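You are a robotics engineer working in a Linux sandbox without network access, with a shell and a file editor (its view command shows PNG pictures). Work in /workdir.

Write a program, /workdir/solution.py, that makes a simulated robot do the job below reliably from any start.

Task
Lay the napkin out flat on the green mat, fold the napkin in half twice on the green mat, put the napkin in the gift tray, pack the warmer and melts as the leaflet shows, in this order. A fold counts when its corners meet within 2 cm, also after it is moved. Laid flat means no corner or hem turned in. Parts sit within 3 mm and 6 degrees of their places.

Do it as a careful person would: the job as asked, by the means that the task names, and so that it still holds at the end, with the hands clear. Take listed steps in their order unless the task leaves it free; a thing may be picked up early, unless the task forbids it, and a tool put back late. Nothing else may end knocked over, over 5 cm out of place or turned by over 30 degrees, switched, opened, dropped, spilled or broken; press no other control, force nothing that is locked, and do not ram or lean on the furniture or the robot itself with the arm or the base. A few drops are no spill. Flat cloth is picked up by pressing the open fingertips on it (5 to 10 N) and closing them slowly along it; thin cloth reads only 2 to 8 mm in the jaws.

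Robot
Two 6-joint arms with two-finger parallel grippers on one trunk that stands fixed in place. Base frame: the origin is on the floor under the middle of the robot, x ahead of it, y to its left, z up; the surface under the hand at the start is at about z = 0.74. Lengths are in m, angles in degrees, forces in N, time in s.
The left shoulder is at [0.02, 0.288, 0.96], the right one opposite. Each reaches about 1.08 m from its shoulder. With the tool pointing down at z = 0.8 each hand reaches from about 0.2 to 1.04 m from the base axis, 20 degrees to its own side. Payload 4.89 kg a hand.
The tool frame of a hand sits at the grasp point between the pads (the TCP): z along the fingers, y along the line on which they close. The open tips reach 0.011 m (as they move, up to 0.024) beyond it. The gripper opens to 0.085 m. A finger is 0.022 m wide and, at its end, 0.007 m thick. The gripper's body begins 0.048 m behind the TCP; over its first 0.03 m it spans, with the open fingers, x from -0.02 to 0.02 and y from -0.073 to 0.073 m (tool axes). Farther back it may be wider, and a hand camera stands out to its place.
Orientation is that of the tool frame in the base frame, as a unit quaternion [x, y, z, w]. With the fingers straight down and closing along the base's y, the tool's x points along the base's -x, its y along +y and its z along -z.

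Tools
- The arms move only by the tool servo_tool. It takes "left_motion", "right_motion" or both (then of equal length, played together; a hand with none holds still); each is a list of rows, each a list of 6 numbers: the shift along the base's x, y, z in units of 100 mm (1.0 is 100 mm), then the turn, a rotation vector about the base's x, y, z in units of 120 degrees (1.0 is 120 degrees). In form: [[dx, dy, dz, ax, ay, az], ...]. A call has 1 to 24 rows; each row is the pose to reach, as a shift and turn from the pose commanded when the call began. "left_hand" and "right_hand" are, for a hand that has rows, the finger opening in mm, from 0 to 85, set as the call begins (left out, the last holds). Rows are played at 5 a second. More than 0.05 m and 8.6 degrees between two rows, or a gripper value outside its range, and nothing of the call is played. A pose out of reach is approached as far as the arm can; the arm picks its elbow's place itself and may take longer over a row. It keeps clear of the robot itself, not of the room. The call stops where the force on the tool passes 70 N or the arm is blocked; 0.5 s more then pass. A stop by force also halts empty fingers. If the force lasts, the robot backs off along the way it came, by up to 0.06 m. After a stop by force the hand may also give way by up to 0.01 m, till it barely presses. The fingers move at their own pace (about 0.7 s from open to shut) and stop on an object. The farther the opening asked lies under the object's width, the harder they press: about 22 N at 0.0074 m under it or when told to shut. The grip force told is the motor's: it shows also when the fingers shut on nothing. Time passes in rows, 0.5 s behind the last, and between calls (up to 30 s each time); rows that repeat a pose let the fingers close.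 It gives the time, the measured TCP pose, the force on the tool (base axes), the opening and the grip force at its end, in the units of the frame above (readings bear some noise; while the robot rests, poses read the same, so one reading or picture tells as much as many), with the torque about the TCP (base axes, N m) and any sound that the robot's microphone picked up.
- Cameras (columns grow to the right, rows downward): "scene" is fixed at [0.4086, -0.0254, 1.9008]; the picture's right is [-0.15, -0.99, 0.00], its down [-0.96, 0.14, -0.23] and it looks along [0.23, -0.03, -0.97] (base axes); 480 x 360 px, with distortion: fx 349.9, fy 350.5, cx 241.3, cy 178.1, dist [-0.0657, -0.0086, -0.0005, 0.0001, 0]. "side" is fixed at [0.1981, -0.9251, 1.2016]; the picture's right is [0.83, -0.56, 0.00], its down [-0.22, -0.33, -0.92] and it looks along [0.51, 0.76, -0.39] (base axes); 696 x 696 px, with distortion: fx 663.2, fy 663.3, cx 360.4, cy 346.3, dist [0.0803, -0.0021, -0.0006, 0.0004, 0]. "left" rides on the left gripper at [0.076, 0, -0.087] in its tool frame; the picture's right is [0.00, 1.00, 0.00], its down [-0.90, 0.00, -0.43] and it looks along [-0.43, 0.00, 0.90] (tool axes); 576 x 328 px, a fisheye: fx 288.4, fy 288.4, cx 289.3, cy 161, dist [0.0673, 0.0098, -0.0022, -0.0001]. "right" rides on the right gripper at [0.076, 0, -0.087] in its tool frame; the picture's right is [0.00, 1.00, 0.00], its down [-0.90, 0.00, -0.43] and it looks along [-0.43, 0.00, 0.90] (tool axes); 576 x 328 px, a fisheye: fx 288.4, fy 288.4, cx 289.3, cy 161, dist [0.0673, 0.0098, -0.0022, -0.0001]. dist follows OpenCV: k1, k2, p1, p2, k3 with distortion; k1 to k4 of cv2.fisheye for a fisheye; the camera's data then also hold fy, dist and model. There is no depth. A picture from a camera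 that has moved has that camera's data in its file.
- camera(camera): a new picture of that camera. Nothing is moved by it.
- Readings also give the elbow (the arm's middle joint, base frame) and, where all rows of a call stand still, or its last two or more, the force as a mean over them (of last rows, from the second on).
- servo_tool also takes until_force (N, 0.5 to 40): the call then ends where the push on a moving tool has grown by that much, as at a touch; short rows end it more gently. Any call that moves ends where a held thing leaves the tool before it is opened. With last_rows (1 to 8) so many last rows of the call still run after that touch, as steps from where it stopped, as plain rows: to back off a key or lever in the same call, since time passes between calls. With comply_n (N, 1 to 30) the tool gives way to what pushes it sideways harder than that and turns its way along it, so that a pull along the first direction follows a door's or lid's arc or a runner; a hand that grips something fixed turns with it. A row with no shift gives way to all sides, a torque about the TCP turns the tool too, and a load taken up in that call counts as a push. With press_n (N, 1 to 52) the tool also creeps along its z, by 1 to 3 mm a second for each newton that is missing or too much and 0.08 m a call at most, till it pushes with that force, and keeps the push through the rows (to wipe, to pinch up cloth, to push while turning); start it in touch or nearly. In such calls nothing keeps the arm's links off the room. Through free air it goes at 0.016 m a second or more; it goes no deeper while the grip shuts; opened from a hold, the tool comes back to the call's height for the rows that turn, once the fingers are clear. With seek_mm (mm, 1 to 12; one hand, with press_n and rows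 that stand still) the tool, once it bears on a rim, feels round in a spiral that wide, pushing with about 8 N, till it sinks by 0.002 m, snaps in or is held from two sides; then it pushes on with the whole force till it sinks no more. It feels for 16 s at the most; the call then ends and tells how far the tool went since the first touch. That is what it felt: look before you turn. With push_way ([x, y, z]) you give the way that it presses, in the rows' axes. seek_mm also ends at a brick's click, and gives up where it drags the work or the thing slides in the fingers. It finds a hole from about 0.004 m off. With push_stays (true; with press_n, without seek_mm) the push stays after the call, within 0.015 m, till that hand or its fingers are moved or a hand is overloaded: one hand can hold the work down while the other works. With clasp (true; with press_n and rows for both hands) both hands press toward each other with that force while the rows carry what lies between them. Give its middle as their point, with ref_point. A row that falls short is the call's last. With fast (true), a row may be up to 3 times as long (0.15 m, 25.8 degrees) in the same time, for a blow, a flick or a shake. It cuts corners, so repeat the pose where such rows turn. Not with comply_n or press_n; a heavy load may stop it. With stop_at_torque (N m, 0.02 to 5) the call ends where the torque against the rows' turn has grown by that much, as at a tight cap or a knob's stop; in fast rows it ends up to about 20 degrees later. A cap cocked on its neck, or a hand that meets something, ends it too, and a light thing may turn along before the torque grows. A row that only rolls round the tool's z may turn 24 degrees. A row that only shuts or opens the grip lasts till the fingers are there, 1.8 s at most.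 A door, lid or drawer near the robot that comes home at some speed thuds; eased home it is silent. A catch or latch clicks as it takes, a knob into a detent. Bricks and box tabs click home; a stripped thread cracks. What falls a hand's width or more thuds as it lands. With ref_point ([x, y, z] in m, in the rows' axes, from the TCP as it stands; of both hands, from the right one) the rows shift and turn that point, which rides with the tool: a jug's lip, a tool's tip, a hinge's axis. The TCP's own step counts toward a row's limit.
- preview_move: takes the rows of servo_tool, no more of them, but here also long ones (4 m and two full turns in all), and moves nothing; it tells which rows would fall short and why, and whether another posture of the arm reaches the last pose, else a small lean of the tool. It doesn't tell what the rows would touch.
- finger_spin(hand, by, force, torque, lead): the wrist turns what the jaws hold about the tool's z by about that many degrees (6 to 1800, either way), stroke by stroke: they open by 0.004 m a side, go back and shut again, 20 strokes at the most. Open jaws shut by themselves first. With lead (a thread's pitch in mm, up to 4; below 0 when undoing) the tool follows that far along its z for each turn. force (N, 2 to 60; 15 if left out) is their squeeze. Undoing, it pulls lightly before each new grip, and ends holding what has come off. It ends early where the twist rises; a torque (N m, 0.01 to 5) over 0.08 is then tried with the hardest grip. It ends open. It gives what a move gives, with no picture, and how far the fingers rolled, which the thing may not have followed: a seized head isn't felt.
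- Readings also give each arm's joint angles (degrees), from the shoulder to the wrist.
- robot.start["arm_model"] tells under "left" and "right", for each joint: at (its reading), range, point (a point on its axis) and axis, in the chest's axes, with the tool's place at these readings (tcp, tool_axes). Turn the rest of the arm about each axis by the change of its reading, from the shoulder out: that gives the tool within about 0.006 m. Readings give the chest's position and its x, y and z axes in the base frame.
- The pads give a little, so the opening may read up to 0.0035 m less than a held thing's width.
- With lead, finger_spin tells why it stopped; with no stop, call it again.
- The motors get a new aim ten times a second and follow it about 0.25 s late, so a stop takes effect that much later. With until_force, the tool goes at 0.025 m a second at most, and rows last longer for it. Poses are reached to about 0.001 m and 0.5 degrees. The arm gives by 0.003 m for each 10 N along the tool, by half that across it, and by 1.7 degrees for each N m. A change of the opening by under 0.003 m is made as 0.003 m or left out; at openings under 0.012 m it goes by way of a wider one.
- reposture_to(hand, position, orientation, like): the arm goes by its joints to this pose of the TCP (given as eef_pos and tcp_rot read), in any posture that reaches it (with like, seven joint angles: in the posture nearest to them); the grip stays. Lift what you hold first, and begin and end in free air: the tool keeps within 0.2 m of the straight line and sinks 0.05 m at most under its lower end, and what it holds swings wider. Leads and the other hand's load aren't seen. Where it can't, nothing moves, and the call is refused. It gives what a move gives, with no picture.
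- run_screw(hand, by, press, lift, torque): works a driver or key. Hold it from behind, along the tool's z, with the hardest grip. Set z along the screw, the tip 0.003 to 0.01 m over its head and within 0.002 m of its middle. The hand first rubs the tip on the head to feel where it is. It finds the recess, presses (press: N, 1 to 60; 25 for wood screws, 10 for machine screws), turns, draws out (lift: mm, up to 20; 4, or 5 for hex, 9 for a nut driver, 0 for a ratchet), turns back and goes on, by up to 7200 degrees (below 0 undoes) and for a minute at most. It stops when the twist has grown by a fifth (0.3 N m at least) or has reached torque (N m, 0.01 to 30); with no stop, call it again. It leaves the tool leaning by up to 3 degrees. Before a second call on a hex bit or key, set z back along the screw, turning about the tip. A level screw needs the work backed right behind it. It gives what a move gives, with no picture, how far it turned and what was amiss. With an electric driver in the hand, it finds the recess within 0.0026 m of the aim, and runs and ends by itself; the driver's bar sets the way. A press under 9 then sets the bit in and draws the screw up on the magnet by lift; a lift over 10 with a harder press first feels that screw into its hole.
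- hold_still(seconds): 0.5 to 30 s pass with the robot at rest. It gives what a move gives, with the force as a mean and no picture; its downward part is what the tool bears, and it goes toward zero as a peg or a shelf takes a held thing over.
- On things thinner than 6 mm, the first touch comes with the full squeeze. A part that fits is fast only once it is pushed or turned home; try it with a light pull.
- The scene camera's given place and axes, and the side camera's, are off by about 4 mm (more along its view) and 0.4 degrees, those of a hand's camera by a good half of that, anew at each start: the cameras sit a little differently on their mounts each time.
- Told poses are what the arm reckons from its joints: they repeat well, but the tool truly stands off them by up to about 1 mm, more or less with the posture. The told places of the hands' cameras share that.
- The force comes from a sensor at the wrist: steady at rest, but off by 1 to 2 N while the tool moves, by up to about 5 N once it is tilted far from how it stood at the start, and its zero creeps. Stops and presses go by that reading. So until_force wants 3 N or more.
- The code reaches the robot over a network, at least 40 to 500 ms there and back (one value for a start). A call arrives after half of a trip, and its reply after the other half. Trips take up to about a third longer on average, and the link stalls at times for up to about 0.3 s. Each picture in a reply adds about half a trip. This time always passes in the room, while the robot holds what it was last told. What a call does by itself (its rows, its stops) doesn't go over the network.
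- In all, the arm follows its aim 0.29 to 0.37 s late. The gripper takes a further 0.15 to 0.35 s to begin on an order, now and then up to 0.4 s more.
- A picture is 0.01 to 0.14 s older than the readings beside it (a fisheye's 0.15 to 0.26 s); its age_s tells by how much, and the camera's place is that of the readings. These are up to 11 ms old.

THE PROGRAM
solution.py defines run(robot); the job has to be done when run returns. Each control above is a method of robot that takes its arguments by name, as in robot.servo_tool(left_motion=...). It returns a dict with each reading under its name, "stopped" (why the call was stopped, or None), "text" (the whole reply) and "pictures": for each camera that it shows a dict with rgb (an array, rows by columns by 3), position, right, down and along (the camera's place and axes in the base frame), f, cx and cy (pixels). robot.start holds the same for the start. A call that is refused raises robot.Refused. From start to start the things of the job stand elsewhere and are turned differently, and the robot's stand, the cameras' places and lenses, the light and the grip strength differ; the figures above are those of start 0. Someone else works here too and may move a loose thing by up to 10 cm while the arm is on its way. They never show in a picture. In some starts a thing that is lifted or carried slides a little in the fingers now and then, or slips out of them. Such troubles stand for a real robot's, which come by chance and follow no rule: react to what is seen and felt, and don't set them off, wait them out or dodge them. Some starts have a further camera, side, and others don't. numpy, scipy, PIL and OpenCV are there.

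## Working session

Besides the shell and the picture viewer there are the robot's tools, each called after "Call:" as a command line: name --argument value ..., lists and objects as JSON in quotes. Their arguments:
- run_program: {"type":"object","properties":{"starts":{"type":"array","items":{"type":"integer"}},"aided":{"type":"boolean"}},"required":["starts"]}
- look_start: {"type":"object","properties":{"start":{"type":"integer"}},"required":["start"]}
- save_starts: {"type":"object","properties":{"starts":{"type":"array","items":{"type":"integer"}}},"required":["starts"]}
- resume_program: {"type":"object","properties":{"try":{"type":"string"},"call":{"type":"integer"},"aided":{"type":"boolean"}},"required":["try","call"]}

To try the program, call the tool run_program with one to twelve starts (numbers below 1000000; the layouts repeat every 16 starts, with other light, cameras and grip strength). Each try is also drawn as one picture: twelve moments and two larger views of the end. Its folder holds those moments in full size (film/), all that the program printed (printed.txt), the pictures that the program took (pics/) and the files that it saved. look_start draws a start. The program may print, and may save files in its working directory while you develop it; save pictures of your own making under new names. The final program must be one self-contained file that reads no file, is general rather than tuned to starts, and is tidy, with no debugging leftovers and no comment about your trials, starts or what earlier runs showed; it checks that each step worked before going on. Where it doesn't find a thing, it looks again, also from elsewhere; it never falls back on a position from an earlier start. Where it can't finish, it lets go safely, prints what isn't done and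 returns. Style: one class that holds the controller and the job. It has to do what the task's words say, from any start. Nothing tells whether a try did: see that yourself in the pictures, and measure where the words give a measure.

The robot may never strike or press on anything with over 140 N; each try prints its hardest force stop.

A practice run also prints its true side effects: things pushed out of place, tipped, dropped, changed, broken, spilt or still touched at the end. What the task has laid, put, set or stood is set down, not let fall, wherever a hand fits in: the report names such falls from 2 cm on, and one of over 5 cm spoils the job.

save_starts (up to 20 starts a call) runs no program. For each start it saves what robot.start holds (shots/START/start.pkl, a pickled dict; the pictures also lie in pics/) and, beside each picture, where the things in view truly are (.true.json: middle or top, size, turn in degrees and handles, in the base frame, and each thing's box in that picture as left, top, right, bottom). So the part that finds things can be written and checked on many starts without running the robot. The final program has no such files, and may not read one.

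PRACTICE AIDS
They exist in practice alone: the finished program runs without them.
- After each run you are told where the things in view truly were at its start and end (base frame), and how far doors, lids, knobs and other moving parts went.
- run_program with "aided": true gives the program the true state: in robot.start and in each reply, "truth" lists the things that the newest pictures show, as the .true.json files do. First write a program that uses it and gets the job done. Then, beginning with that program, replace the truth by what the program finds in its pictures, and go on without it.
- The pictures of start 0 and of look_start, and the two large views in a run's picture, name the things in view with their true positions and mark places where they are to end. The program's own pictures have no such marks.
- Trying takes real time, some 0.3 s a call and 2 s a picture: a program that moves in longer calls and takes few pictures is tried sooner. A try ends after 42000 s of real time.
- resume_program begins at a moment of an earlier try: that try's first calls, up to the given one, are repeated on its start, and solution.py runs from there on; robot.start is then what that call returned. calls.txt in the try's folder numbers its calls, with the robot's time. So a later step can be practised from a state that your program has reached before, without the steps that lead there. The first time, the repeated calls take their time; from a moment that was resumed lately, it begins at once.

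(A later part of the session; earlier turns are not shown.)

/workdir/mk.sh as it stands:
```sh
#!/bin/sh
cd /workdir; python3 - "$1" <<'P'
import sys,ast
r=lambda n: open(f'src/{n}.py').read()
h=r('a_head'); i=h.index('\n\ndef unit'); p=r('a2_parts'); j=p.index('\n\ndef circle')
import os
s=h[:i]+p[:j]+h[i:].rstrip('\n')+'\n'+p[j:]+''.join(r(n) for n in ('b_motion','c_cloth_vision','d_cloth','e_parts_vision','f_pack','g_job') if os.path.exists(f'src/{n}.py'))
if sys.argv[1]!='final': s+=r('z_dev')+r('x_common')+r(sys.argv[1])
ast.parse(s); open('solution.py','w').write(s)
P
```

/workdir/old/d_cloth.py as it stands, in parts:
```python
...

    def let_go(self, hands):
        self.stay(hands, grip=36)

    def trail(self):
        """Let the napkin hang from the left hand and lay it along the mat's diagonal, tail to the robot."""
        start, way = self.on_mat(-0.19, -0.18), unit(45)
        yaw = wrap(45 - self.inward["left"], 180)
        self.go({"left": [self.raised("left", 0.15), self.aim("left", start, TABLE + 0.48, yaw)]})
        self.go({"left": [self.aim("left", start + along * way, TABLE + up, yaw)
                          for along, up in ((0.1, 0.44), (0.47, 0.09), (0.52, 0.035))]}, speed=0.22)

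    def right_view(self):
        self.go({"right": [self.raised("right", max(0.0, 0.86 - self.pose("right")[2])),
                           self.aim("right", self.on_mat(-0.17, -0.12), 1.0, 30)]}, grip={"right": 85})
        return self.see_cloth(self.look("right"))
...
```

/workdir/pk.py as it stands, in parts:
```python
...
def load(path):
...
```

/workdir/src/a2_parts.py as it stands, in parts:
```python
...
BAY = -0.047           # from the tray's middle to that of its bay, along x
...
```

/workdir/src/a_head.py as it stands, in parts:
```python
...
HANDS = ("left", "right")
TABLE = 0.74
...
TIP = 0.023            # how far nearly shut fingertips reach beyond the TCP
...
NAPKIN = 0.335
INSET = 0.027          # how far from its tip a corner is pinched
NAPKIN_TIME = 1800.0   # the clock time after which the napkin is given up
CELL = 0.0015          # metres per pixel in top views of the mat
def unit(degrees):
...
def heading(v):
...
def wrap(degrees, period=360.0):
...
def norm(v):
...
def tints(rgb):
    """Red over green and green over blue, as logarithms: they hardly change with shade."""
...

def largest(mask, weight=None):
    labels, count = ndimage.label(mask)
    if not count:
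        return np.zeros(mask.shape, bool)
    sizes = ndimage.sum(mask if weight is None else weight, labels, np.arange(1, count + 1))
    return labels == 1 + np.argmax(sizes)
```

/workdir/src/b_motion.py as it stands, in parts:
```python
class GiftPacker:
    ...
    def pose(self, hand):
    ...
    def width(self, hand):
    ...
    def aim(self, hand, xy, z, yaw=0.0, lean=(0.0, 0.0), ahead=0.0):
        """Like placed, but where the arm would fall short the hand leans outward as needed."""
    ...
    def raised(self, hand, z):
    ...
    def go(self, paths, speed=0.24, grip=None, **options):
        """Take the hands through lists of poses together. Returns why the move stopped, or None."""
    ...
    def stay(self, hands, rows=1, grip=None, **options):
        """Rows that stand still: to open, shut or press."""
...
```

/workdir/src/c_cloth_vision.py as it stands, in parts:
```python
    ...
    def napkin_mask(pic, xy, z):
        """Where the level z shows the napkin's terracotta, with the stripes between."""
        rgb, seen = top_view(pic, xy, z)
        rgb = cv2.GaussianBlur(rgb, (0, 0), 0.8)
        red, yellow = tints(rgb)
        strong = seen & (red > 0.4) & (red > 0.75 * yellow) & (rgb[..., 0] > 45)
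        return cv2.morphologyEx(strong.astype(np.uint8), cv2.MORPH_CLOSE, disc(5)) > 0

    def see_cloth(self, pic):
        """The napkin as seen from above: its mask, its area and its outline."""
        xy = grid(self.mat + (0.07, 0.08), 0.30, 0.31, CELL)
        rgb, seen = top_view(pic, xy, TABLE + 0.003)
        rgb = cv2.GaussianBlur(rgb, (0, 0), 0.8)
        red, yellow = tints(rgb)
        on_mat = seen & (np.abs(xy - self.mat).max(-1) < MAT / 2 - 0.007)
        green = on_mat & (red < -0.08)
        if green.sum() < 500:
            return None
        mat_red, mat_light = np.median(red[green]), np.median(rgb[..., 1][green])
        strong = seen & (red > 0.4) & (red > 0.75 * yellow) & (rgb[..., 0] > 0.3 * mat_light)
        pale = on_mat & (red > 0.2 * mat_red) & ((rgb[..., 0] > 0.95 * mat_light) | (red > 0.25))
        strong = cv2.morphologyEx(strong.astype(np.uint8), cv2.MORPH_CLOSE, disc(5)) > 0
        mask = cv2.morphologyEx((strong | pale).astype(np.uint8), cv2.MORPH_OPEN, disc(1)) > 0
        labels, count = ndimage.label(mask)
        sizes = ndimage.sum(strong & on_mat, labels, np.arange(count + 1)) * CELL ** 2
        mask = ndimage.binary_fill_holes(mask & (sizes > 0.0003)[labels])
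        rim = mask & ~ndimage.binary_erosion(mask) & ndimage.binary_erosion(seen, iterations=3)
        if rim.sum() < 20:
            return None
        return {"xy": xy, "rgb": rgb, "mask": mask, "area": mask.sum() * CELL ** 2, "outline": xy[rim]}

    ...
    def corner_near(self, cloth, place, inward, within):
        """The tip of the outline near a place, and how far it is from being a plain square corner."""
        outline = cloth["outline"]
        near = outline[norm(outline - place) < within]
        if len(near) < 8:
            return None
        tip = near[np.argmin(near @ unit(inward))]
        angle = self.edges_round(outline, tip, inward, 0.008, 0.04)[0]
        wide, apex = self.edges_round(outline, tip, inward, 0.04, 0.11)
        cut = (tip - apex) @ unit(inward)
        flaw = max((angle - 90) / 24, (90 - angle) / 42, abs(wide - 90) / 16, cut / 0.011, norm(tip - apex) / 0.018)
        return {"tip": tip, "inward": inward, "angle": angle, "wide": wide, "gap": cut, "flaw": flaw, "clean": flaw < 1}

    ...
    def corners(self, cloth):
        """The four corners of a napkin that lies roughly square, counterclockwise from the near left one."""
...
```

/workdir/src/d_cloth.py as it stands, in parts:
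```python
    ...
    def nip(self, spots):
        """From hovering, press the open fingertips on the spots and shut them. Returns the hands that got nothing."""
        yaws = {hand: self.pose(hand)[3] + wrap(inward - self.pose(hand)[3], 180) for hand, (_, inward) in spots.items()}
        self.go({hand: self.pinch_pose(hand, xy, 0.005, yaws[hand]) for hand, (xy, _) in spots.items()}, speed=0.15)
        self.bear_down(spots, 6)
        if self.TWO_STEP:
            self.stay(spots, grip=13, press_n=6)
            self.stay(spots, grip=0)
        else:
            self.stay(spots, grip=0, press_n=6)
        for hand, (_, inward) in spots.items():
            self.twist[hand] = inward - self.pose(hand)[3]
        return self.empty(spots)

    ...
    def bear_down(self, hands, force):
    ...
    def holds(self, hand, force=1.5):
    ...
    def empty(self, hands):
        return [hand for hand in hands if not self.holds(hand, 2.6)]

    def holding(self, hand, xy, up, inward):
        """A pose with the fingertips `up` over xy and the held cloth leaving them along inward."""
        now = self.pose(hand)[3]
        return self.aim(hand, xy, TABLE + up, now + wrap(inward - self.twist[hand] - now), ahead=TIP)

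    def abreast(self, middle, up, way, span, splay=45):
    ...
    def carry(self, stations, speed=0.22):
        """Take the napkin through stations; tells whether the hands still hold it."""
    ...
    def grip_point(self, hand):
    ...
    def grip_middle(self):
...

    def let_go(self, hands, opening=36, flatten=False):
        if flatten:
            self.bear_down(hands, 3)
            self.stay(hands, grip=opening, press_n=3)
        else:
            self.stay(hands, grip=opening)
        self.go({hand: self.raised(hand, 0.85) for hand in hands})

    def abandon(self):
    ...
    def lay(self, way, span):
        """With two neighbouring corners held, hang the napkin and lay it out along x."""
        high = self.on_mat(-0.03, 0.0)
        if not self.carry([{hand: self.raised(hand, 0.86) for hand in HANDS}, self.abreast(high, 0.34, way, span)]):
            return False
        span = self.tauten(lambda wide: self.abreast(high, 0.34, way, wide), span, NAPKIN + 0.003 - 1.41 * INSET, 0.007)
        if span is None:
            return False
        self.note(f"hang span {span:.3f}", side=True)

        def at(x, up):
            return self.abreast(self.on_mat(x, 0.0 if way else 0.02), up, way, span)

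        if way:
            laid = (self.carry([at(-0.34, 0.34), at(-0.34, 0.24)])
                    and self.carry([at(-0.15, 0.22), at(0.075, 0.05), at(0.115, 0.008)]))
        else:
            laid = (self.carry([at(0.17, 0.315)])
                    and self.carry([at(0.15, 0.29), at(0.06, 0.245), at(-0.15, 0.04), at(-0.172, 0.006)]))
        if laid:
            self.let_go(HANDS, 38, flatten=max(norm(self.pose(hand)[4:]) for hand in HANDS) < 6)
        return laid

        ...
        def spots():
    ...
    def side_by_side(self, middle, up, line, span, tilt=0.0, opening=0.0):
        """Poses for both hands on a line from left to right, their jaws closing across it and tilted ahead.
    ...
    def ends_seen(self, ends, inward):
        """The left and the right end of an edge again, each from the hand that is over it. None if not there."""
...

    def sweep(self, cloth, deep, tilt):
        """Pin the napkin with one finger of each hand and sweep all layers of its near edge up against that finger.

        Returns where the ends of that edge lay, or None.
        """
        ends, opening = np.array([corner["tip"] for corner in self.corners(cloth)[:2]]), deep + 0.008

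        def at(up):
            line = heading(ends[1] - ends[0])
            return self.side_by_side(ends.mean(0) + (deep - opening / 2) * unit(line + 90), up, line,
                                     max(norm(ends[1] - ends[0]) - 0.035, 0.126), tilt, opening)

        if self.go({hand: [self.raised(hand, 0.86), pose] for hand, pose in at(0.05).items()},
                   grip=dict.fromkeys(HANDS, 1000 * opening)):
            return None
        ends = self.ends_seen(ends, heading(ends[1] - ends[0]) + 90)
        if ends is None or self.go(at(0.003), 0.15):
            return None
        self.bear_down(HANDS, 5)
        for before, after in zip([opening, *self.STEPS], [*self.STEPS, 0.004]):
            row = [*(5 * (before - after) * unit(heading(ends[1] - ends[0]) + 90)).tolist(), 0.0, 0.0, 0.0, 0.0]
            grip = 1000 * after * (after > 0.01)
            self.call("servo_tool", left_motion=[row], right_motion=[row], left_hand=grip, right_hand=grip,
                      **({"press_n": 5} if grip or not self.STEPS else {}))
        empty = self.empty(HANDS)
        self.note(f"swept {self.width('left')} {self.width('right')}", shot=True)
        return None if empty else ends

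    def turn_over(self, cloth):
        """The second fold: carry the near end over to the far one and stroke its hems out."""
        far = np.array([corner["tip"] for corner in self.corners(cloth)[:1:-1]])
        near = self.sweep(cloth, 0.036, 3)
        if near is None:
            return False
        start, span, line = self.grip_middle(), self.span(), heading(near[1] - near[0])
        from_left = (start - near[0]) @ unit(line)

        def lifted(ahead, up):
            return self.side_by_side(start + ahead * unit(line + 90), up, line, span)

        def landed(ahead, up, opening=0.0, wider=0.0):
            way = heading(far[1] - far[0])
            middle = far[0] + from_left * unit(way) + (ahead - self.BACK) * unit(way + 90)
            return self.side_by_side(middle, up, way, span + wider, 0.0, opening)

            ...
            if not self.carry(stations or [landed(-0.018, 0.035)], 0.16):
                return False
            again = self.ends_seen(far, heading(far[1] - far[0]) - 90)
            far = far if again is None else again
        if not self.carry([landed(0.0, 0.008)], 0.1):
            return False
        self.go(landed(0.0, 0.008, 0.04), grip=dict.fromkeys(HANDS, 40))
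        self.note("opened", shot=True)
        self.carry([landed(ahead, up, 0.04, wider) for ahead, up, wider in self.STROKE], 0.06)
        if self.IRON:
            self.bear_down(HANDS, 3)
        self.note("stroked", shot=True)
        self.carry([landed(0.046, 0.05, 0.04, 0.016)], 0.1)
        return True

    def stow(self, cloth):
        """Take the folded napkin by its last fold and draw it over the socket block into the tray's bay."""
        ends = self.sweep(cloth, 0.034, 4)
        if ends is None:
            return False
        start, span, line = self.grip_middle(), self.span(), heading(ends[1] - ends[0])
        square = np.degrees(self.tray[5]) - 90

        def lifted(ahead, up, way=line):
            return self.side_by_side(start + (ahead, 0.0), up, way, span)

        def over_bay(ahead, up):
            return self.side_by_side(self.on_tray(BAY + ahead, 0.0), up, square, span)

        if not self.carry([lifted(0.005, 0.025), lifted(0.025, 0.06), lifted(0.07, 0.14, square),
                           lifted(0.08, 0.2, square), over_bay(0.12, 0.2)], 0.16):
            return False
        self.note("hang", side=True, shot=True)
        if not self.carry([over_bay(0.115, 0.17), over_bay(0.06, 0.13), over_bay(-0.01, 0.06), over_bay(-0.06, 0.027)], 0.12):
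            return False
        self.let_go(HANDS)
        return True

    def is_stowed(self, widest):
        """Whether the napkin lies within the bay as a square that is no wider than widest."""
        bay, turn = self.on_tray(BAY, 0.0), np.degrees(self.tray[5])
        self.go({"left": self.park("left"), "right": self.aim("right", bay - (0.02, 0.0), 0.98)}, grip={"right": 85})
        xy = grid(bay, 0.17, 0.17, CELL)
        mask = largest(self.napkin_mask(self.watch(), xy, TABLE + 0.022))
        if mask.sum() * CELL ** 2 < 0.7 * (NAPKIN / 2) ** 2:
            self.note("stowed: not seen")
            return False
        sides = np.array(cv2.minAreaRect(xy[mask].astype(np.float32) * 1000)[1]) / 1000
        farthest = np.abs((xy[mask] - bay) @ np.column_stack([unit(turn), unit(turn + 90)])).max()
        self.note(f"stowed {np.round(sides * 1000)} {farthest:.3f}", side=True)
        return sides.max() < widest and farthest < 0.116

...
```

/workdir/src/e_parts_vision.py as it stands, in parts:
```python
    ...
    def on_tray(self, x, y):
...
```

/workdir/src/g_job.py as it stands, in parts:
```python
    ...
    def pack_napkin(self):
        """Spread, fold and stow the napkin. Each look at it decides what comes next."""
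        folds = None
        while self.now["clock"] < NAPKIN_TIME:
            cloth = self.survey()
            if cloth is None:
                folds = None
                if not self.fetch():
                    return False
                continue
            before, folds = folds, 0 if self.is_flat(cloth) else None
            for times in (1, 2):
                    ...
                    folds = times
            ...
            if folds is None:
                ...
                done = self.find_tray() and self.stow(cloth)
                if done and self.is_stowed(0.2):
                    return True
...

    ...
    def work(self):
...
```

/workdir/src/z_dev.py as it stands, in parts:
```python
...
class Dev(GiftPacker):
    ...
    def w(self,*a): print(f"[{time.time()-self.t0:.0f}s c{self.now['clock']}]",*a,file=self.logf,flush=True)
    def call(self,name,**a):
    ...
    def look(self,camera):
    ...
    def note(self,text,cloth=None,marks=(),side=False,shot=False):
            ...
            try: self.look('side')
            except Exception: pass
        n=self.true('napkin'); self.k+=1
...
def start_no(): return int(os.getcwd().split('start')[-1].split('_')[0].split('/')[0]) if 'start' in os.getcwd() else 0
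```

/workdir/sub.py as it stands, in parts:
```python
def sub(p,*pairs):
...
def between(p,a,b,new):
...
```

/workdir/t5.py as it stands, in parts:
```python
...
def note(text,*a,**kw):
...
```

```bash
cd /workdir && cp -r src old/src_1830 && cat sub.py && python3 - <<'E'
from sub import sub, between
sub('src/c_cloth_vision.py',
 ('''        strong = seen & (red > 0.4) & (red > 0.75 * yellow) & (rgb[..., 0] > 45)
''','''        strong = seen & terracotta(rgb) & (rgb[..., 0] > 45)
'''),
 ('''        rgb = cv2.GaussianBlur(rgb, (0, 0), 0.8)
        red, yellow = tints(rgb)
        strong = seen & terracotta''','''        rgb = cv2.GaussianBlur(rgb, (0, 0), 0.8)
        strong = seen & terracotta'''),
 ('''        red, yellow = tints(rgb)
        on_mat''','''        red = tints(rgb)[0]
        on_mat'''),
 ('''strong = seen & (red > 0.4) & (red > 0.75 * yellow) & (rgb[..., 0] > 0.3 * mat_light)''',
  '''strong = seen & (terracotta(rgb) | on_mat & (red > 0.22)) & (rgb[..., 0] > 0.3 * mat_light)'''),
 ('"clean": flaw < 1}','"clean": flaw < 1.35}'))
sub('src/a_head.py',('''def largest(''','''def terracotta(rgb):
    """Which pixels have the napkin's colour, also where the red is overexposed."""
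    red, yellow = tints(rgb)
    return (red > np.interp(rgb[..., 0], [235, 252], [0.4, 0.3])) & (red > 0.75 * yellow)


def largest('''))
p='src/d_cloth.py'
between(p,'        if self.TWO_STEP:','        for hand, (_, inward) in spots.items():\n            self.twist','        self.stay(spots, grip=0, press_n=6)\n')
sub(p,('''return [hand for hand in hands if not self.holds(hand, 2.6)]''','''return [hand for hand in hands if not self.holds(hand, 2.9) or self.width(hand) < 0.0016]'''),
('''        return self.aim(hand, xy, TABLE + up, now + wrap(inward - self.twist[hand] - now), ahead=TIP)
''','''        aside = 200 * max(xy[1] - 0.24, 0.0) * (hand == "right")
        return self.aim(hand, xy, TABLE + up, now + wrap(inward - self.twist[hand] - now), (0.0, aside), TIP)
'''),
('''    def let_go(self, hands, opening=36, flatten=False):
        if flatten:
            self.bear_down(hands, 3)
            self.stay(hands, grip=opening, press_n=3)
        else:
            self.stay(hands, grip=opening)
        self.go({hand: self.raised(hand, 0.85) for hand in hands})
''','''    def let_go(self, hands):
        self.stay(hands, grip=36)
        self.go({hand: self.raised(hand, 0.85) for hand in hands})

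    def smooth_corners(self):
        """Open the jaws on the held corners and stroke those outward."""
        self.bear_down(HANDS, 3)
        self.stay(HANDS, grip=30, press_n=3)
        self.note("corners opened")
        poses = {hand: self.pose(hand) for hand in HANDS}
        self.go({hand: pose - np.pad(self.SMOOTH * unit(pose[3] + self.twist[hand]), (0, 4)) for hand, pose in poses.items()},
                0.03, press_n=3)
        self.go({hand: self.raised(hand, 0.85) for hand in HANDS})
'''),
('''            self.let_go(HANDS, 38, flatten=max(norm(self.pose(hand)[4:]) for hand in HANDS) < 6)
''','''            self.smooth_corners()
'''))
between(p,'    def sweep(','    def turn_over(','''    def with_inner_fingers_still(self, opening, **options):
        """Change the opening of both hands so that the fingers on the napkin's side keep their place."""
        inward = unit(heading(self.grip_point("right") - self.grip_point("left")) + 90)
        for hand in HANDS:
            options[hand + "_motion"] = [[*(5 * (self.width(hand) - max(opening, 0.004)) * inward).tolist(), 0.0, 0.0, 0.0, 0.0]]
            options[hand + "_hand"] = 1000 * opening
        self.call("servo_tool", **options)

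    def sweep(self, cloth, openings, tilt, inset):
        """Pin the napkin with one finger of each hand and sweep all layers of its near edge up against that finger.

        The left hand stands `inset` from the edge's left end. Returns where the two ends lay, or None.
        """
        ends = np.array([corner["tip"] for corner in self.corners(cloth)[:2]])

        def at(up):
            line = heading(ends[1] - ends[0])
            middle = ends[0] + (inset + ABREAST / 2) * unit(line) + (openings[0] / 2 - 0.008) * unit(line + 90)
            return self.side_by_side(middle, up, line, ABREAST, tilt, openings[0])

        if self.go({hand: [self.raised(hand, 0.86), pose] for hand, pose in at(0.05).items()},
                   grip=dict.fromkeys(HANDS, 1000 * openings[0])):
            return None
        ends = self.ends_seen(ends, heading(ends[1] - ends[0]) + 90)
        if ends is None or self.go(at(0.003), 0.15):
            return None
        self.bear_down(HANDS, 5)
        for opening in [*openings[1:], 0.0]:
            self.with_inner_fingers_still(opening, press_n=5)
        empty = self.empty(HANDS)
        self.note(f"swept {self.width('left')} {self.width('right')}", shot=True)
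        return None if empty else ends

''')
sub(p,('near = self.sweep(cloth, 0.036, 3)','near = self.sweep(cloth, [0.044], 3, self.FOLD_INSET)'),
('''            middle = far[0] + from_left * unit(way) + (ahead - self.BACK) * unit(way + 90)
''','''            middle = far[0] + (from_left - wider / 2) * unit(way) + (ahead - 0.037) * unit(way + 90)
'''),
('''        self.carry([landed(ahead, up, 0.04, wider) for ahead, up, wider in self.STROKE], 0.06)
        if self.IRON:
            self.bear_down(HANDS, 3)
        self.note("stroked", shot=True)
        self.carry([landed(0.046, 0.05, 0.04, 0.016)], 0.1)
''','''        out = self.FOLD_INSET - 0.009
        self.carry([landed(ahead, up, 0.04, share * out) for ahead, up, share in
                    ((0.016, 0.01, 0.0), (0.024, 0.022, 0.3), (0.035, 0.02, 0.7), (0.042, 0.013, 0.9), (0.046, 0.006, 1.0))], 0.06)
        self.bear_down(HANDS, 3)
        self.note("stroked", shot=True)
        self.carry([landed(0.046, 0.05, 0.04, out)], 0.1)
'''))
between(p,'    def stow(','    def is_stowed(','''    def stow(self, cloth):
        """Take the folded napkin by its last fold, swing it toward the tray and draw it over the rim into the bay."""
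        deep = self.DEEP
        ends = self.sweep(cloth, np.linspace(deep + 0.008, 0.016, 4), self.TILT, 0.019)
        if ends is None:
            return False
        start, span, line = self.grip_middle(), self.span(), heading(ends[1] - ends[0])
        square = np.degrees(self.tray[5])

        def swung(turn):
            way = (self.on_tray(BAY, 0.22) - start) * (unit(turn)[1], 1 - unit(turn)[0])
            return self.side_by_side(start + way, 0.012, line + (square - line) * turn / 90, span)

        def over_bay(left, up):
            return self.side_by_side(self.on_tray(BAY, left), up, square, span)

        if not self.carry([swung(turn) for turn in range(0, 91, 15)], 0.1):
            return False
        self.note("swung", side=True)
        end = NAPKIN / 4 - 0.008 - (NAPKIN / 2 - deep)
        if not self.carry([over_bay(0.15, 0.056), over_bay(0.05, 0.056), over_bay(end + 0.02, 0.04), over_bay(end, 0.027)], 0.1):
            return False
        self.note("landed", side=True, shot=True)
        self.bear_down(HANDS, 3)
        for opening in (0.028, 0.052):
            self.with_inner_fingers_still(opening, press_n=3)
        self.note("unpleated", shot=True)
        self.go({hand: self.raised(hand, 0.87) for hand in HANDS})
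        return True

''')
sub('src/a_head.py',('NAPKIN_TIME','ABREAST = 0.128        # how close two hands work side by side\nNAPKIN_TIME'))
sub('src/g_job.py',('if done and self.is_stowed(0.2):','if done and self.is_stowed(0.23):'))
E
cat > src/run21.py <<'E'
def run(robot):
    c=Dev(robot); c.fits=[]; j=start_no(); c.CAP=4500
    c.SMOOTH=(0.012,0.02)[j%2]; c.FOLD_INSET=(0.019,0.033)[j//2%2]; c.DEEP,c.TILT=((0.05,3.3),(0.06,2.9))[j//4%2]
    c.w('VAR',c.SMOOTH,c.FOLD_INSET,c.DEEP)
    try: c.work()
    except TimeoutError: print('cap')
E
./mk.sh run21 && cat t5.py | head -70
```

```text
def sub(p,*pairs):
    s=open(p).read()
    for a,b in pairs:
        assert a in s,(p,a)
        s=s.replace(a,b)
    open(p,'w').write(s)
def between(p,a,b,new):
    s=open(p).read(); i=s.index(a); j=s.index(b,i) if b else len(s)
    open(p,'w').write(s[:i]+new+s[j:])
import sys,os,numpy as np,fake,geo,importlib.util,pickle
sp=importlib.util.spec_from_file_location('s','/workdir/solution.py'); S=importlib.util.module_from_spec(sp); sp.loader.exec_module(S)
os.makedirs('/tmp/f',exist_ok=True)
M=np.array([.698,.098]); poly=[[-.167,.167],[-.167,-.167],[.167,-.167],[.167,.167]]
f=fake.Fake(0,lambda s,cam: fake.render(s,cam,poly,M)); os.chdir('/tmp/f')
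o=f.servo_tool
def st(**a):
    n=o(**a)
    for h in S.HANDS:
        if h+'_hand' in a: n[h+'_grasp_force']=20*(a[h+'_hand']<1)
    return n
f.servo_tool=st
c=S.Dev(f); c.TWO_STEP=True; c.STEPS=[0.033,0.023,0.013]; c.mat=M; c.tray=S.state_at([M[0]-.066,M[1]-.355,0])
cl=c.survey(); c.describe(cl,0); print(c.is_flat(cl),c.drape(cl))
poly[:]=[[-.19,.05],[-.19,-.115],[.145,-.115],[.145,.05]]
cl=c.survey(); print(c.is_folded(cl,1)); 
sc=c.see_cloth
import types
k=[0]
def note(text,*a,**kw):
    S.Dev.note(c,text,*a,**kw)
    if text.startswith('swept') and k[0]==0: k[0]=1; poly[0][0]=poly[1][0]=-.06
c.note=note
print(c.turn_over(cl))
poly[:]=[[-.022,.05],[-.022,-.115],[.145,-.115],[.145,.05]]
cl=c.survey(); print(c.is_folded(cl,2),c.stow(cl),c.is_stowed(.2),c.fetch()); print(c.spread(cl)); c.put_down(); c.clear_hands()
```

```bash
cd /workdir && python3 - <<'E'
import pickle
s=pickle.load(open('shots/0/start.pkl','rb'))
print([ (j['at'],j['range']) for j in s['arm_model']['right']['joints']] if 'joints' in s['arm_model']['right'] else s['arm_model']['right'])
E
python3 - <<'E'
import re
s=open('/workdir/t5.py').read()
s=s.replace("c.TWO_STEP=True; c.STEPS=[0.033,0.023,0.013];","c.SMOOTH=.012; c.FOLD_INSET=.033; c.DEEP=.06; c.TILT=3;")
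open('/workdir/t5.py','w').write(s)
E
python3 t5.py 2>&1 | tail; sed 's/\[[0-9]*s //; s/servo_tool//; s/_motion//g; s/, /,/g; s/F\[[^]]*\]//g' /tmp/f/log.txt | awk '/ends/{n++} n>=1' | cut -c1-220 | head -64
```

```text
{'at': [-18.23, 4.04, 0.0, 95.34, 99.49, 89.93, -18.11], 'range': [[-170.0, 170.0], [-95.0, 112.0], [0.0, 0.0], [2.0, 164.0], [-66.0, 273.0], [-170.0, 170.0], [-175.0, 175.0]], 'point': [[0.06, -0.42, 0.0], [0.1032, -0.2889, 0.0], [0.1032, -0.2889, 0.0], [0.0906, -0.4227, 0.4239], [0.458, -0.5437, 0.3601], [0.4977, -0.4231, 0.3601], [0.5929, -0.4543, 0.2603]], 'axis': [[0.0, 0.0, 1.0], [0.3128, 0.9498, 0.0], [0.0, 0.0, 0.0], [0.3128, 0.9498, 0.0], [-0.3128, -0.9498, 0.0], [-0.9498, 0.3128, -0.002], [0.0023, 0.0006, -1.0]], 'slides': [False, False, False, False, False, False, False], 'tcp': [0.5932, -0.4542, 0.1182], 'tool_axes': [[-1.0, 0.002, -0.0023], [0.002, 1.0, 0.0006], [0.0023, 0.0006, -1.0]]}
True True
True
True
True True False True
False
c27.3] N4 ends [[-189.5,47.0],[-189.5,-112.0],[-189.5,50.0],[-189.5,-115.0]]  TRUE open 0.22 top 0.798 [[-127,0,4],[-82,-125,1],[-72,-80,58],[84,-99,1]]
c28.6]     {'left': 3,'right': 3}  |l [0.5213,0.115,0.7668][-90.0,3.0,0.0]  w0.044 g0 |r [0.5213,-0.013,0.7668][90.0,3.0,0.0]  w0.044 g0
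c29.9]     {'press_n': 5,'left': 3,'right': 3}  |l [0.5213,0.115,0.7668][-90.0,3.0,0.0]  w0.044 g0 |r [0.5213,-0.013,0.7668][90.0,3.0,0.0]  w0.044 g0
c30.8]     {'press_n': 5,'left': 1,'left_hand': 0.0,'right': 1,'right_hand': 0.0}  |l [0.5413,0.115,0.7668][-90.0,3.0,0.0]  w0.002 g20 |r [0.5413,-0.013,0.7668][90.0,3.0,0.0]  w0.002 g20
c30.8]    look left 8
c30.8]    look right 9
c30.8] N5 swept 0.002 0.002  TRUE open 0.22 top 0.798 [[-127,0,4],[-82,-125,1],[-72,-80,58],[84,-99,1]]
c32.7]     {'left': 6,'right': 6}  |l [0.6325,0.115,0.8645][-90.0,-0.0,-0.0]  w0.002 g20 |r [0.6325,-0.013,0.8645][90.0,0.0,0.0]  w0.002 g20
c32.7]    look left 10
c32.7] N6 lifted area 0.0259 TRUE open 0.22 top 0.798 [[-127,0,4],[-82,-125,1],[-72,-80,58],[84,-99,1]]
c34.6]     {'left': 6,'right': 6}  |l [0.7533,0.1142,0.8395][-89.0,-0.0,-0.0]  w0.002 g20 |r [0.7545,-0.0138,0.8395][91.0,0.0,0.0]  w0.002 g20
c34.6]    look left 11
c34.6]    look right 12
c34.6] N7 ends [[142.0,50.0],[143.5,-113.5],[143.3,50.2],[143.7,-114.8]]  TRUE open 0.22 top 0.798 [[-127,0,4],[-82,-125,1],[-72,-80,58],[84,-99,1]]
c35.9]     {'left': 3,'right': 3}  |l [0.7864,0.1151,0.7995][-90.0,-0.0,-0.0]  w0.002 g20 |r [0.7867,-0.0129,0.7995][90.0,0.0,0.0]  w0.002 g20
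c35.9]    look left 13
c35.9]    look right 14
c35.9] N8 ends [[143.3,50.2],[143.7,-114.8],[143.4,50.1],[143.5,-114.9]]  TRUE open 0.22 top 0.798 [[-127,0,4],[-82,-125,1],[-72,-80,58],[84,-99,1]]
c37.2]     {'left': 3,'right': 3}  |l [0.8045,0.115,0.7725][-90.0,-0.0,-0.0]  w0.002 g20 |r [0.8045,-0.013,0.7725][90.0,0.0,0.0]  w0.002 g20
c38.1]     {'left': 1,'left_hand': 40.0,'right': 1,'right_hand': 40.0}  |l [0.8045,0.115,0.7709][-90.0,-0.0,-0.0]  w0.04 g0 |r [0.8045,-0.013,0.7709][90.0,0.0,0.0]  w0.04 g0
c38.1]    look left 15
c38.1]    look right 16
c38.1] N9 opened  TRUE open 0.22 top 0.798 [[-127,0,4],[-82,-125,1],[-72,-80,58],[84,-99,1]]
c40.2]     {'left': 7,'right': 7}  |l [0.8504,0.1391,0.7689][-90.0,-0.0,-0.0]  w0.04 g0 |r [0.8505,-0.0129,0.7689][90.0,0.0,0.0]  w0.04 g0
c41.5]     {'press_n': 3,'left': 3,'right': 3}  |l [0.8504,0.1391,0.7689][-90.0,-0.0,-0.0]  w0.04 g0 |r [0.8505,-0.0129,0.7689][90.0,0.0,0.0]  w0.04 g0
c41.5]    look left 17
c41.5]    look right 18
c41.5] N10 stroked  TRUE open 0.22 top 0.798 [[-127,0,4],[-82,-125,1],[-72,-80,58],[84,-99,1]]
c43.0]     {'left': 4,'right': 4}  |l [0.8504,0.1391,0.8129][-90.0,-0.0,-0.0]  w0.04 g0 |r [0.8505,-0.0129,0.8129][90.0,0.0,0.0]  w0.04 g0
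c46.5]     {'left': 14,'left_hand': 85.0,'right': 14,'right_hand': 85.0}  |l [0.588,0.118,1.17][0.0,0.0,-0.0]  w0.085 g0 |r [0.528,-0.342,1.0][-0.0,0.0,-0.0]  w0.085 g0
c46.5]    look left 19
c49.8]     {'left': 13,'left_hand': 68.0,'right': 13,'right_hand': 68.0}  |l [0.7003,0.1262,0.8093][-89.0,3.0,0.0]  w0.068 g0 |r [0.7015,-0.0018,0.8093][91.0,3.0,0.0]  w0.068 g0
c49.8]    look left 20
c49.8]    look right 21
c49.8] N11 ends [[-23.0,47.0],[-21.5,-112.0],[-21.7,49.8],[-21.3,-115.2]]  TRUE open 0.22 top 0.798 [[-127,0,4],[-82,-125,1],[-72,-80,58],[84,-99,1]]
c51.1]     {'left': 3,'right': 3}  |l [0.7014,0.1288,0.7623][-90.0,3.0,0.0]  w0.068 g0 |r [0.7018,0.0008,0.7623][90.0,3.0,0.0]  w0.068 g0
c52.4]     {'press_n': 5,'left': 3,'right': 3}  |l [0.7014,0.1288,0.7623][-90.0,3.0,0.0]  w0.068 g0 |r [0.7018,0.0008,0.7623][90.0,3.0,0.0]  w0.068 g0
c53.3]     {'press_n': 5,'left': 1,'left_hand': np.float64(50.666666666666664),'right': 1,'right_hand': np.float64(50.666666666666664)}  |l [0.7101,0.1289,0.7623][-90.0,3.0,0.0]  w0.050666666666666665 g0 |r [0.7105,0.000
c54.2]     {'press_n': 5,'left': 1,'left_hand': np.float64(33.333333333333336),'right': 1,'right_hand': np.float64(33.333333333333336)}  |l [0.7187,0.1289,0.7623][-90.0,3.0,0.0]  w0.03333333333333333 g0 |r [0.7191,0.0009
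c55.1]     {'press_n': 5,'left': 1,'left_hand': np.float64(16.0),'right': 1,'right_hand': np.float64(16.0)}  |l [0.7274,0.1289,0.7623][-90.0,3.0,0.0]  w0.016 g0 |r [0.7278,0.0009,0.7623][90.0,3.0,0.0]  w0.016 g0
c56.0]     {'press_n': 5,'left': 1,'left_hand': 0.0,'right': 1,'right_hand': 0.0}  |l [0.7334,0.1289,0.7623][-90.0,3.0,0.0]  w0.002 g20 |r [0.7338,0.0009,0.7623][90.0,3.0,0.0]  w0.002 g20
c56.0]    look left 22
c56.0]    look right 23
c56.0] N12 swept 0.002 0.002  TRUE open 0.22 top 0.798 [[-127,0,4],[-82,-125,1],[-72,-80,58],[84,-99,1]]
c60.1]     {'left': 17,'right': 17}  |l [0.521,-0.037,0.7765][-0.0,0.0,0.0]  w0.002 g20 |r [0.649,-0.037,0.7765][180.0,-0.0,0.0]  w0.002 g20
c60.1]    look side 24
c60.1] N13 swung  TRUE open 0.22 top 0.798 [[-127,0,4],[-82,-125,1],[-72,-80,58],[84,-99,1]]
c63.8]     {'left': 15,'right': 15}  |l [0.521,-0.2888,0.7915][0.0,0.0,0.0]  w0.002 g20 |r [0.649,-0.2888,0.7915][168.0,0.0,0.0]  w0.002 g20
c63.8]    look left 25
c63.8]    look right 26
c63.8]    look side 27
c63.8] N14 landed  TRUE open 0.22 top 0.798 [[-127,0,4],[-82,-125,1],[-72,-80,58],[84,-99,1]]
c65.1]     {'press_n': 3,'left': 3,'right': 3}  |l [0.521,-0.2888,0.7915][0.0,0.0,0.0]  w0.002 g20 |r [0.649,-0.2888,0.7915][168.0,0.0,0.0]  w0.002 g20
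c66.0]     {'press_n': 3,'left': 1,'left_hand': 28.0,'right': 1,'right_hand': 28.0}  |l [0.521,-0.3018,0.7915][0.0,0.0,0.0]  w0.028 g0 |r [0.649,-0.3018,0.7915][168.0,0.0,0.0]  w0.028 g0
c66.9]     {'press_n': 3,'left': 1,'left_hand': 52.0,'right': 1,'right_hand': 52.0}  |l [0.521,-0.3138,0.7915][0.0,0.0,0.0]  w0.052 g0 |r [0.649,-0.3138,0.7915][168.0,0.0,0.0]  w0.052 g0
c66.9]    look left 28
c66.9]    look right 29
c66.9] N15 unpleated  TRUE open 0.22 top 0.798 [[-127,0,4],[-82,-125,1],[-72,-80,58],[84,-99,1]]
c68.2]     {'left': 3,'right': 3}  |l [0.521,-0.3138,0.87][0.0,0.0,0.0]  w0.052 g0 |r [0.649,-0.3138,0.87][165.0,0.0,0.0]  w0.052 g0
c73.3]     {'left': 22,'right': 22,'right_hand': 85.0}  |l [0.578,0.368,1.0][0.0,0.0,0.0]  w0.052 g0 |r [0.565,-0.257,0.98][-0.0,0.0,-0.0]  w0.085 g0
c74.2]     {'right': 1}  |r [0.565,-0.257,0.98][-0.0,0.0,-0.0]  w0.085 g0
c74.2]    look right 30
c74.2] N16 stowed: not seen  TRUE open 0.22 top 0.798 [[-127,0,4],[-82,-125,1],[-72,-80,58],[84,-99,1]]
c75.1]     {'left': 1}  |l [0.578,0.368,1.0][0.0,0.0,0.0]  w0.052 g0
```

```bash
cd /workdir && python3 - <<'E'
from sub import sub
sub('src/z_dev.py',("            except Exception: pass","            except Exception: self.look('scene')"))
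sub('src/d_cloth.py',('self.note("corners opened")','self.note("corners opened", side=True)'))
E
./mk.sh run21
```

```text
(no output)
```

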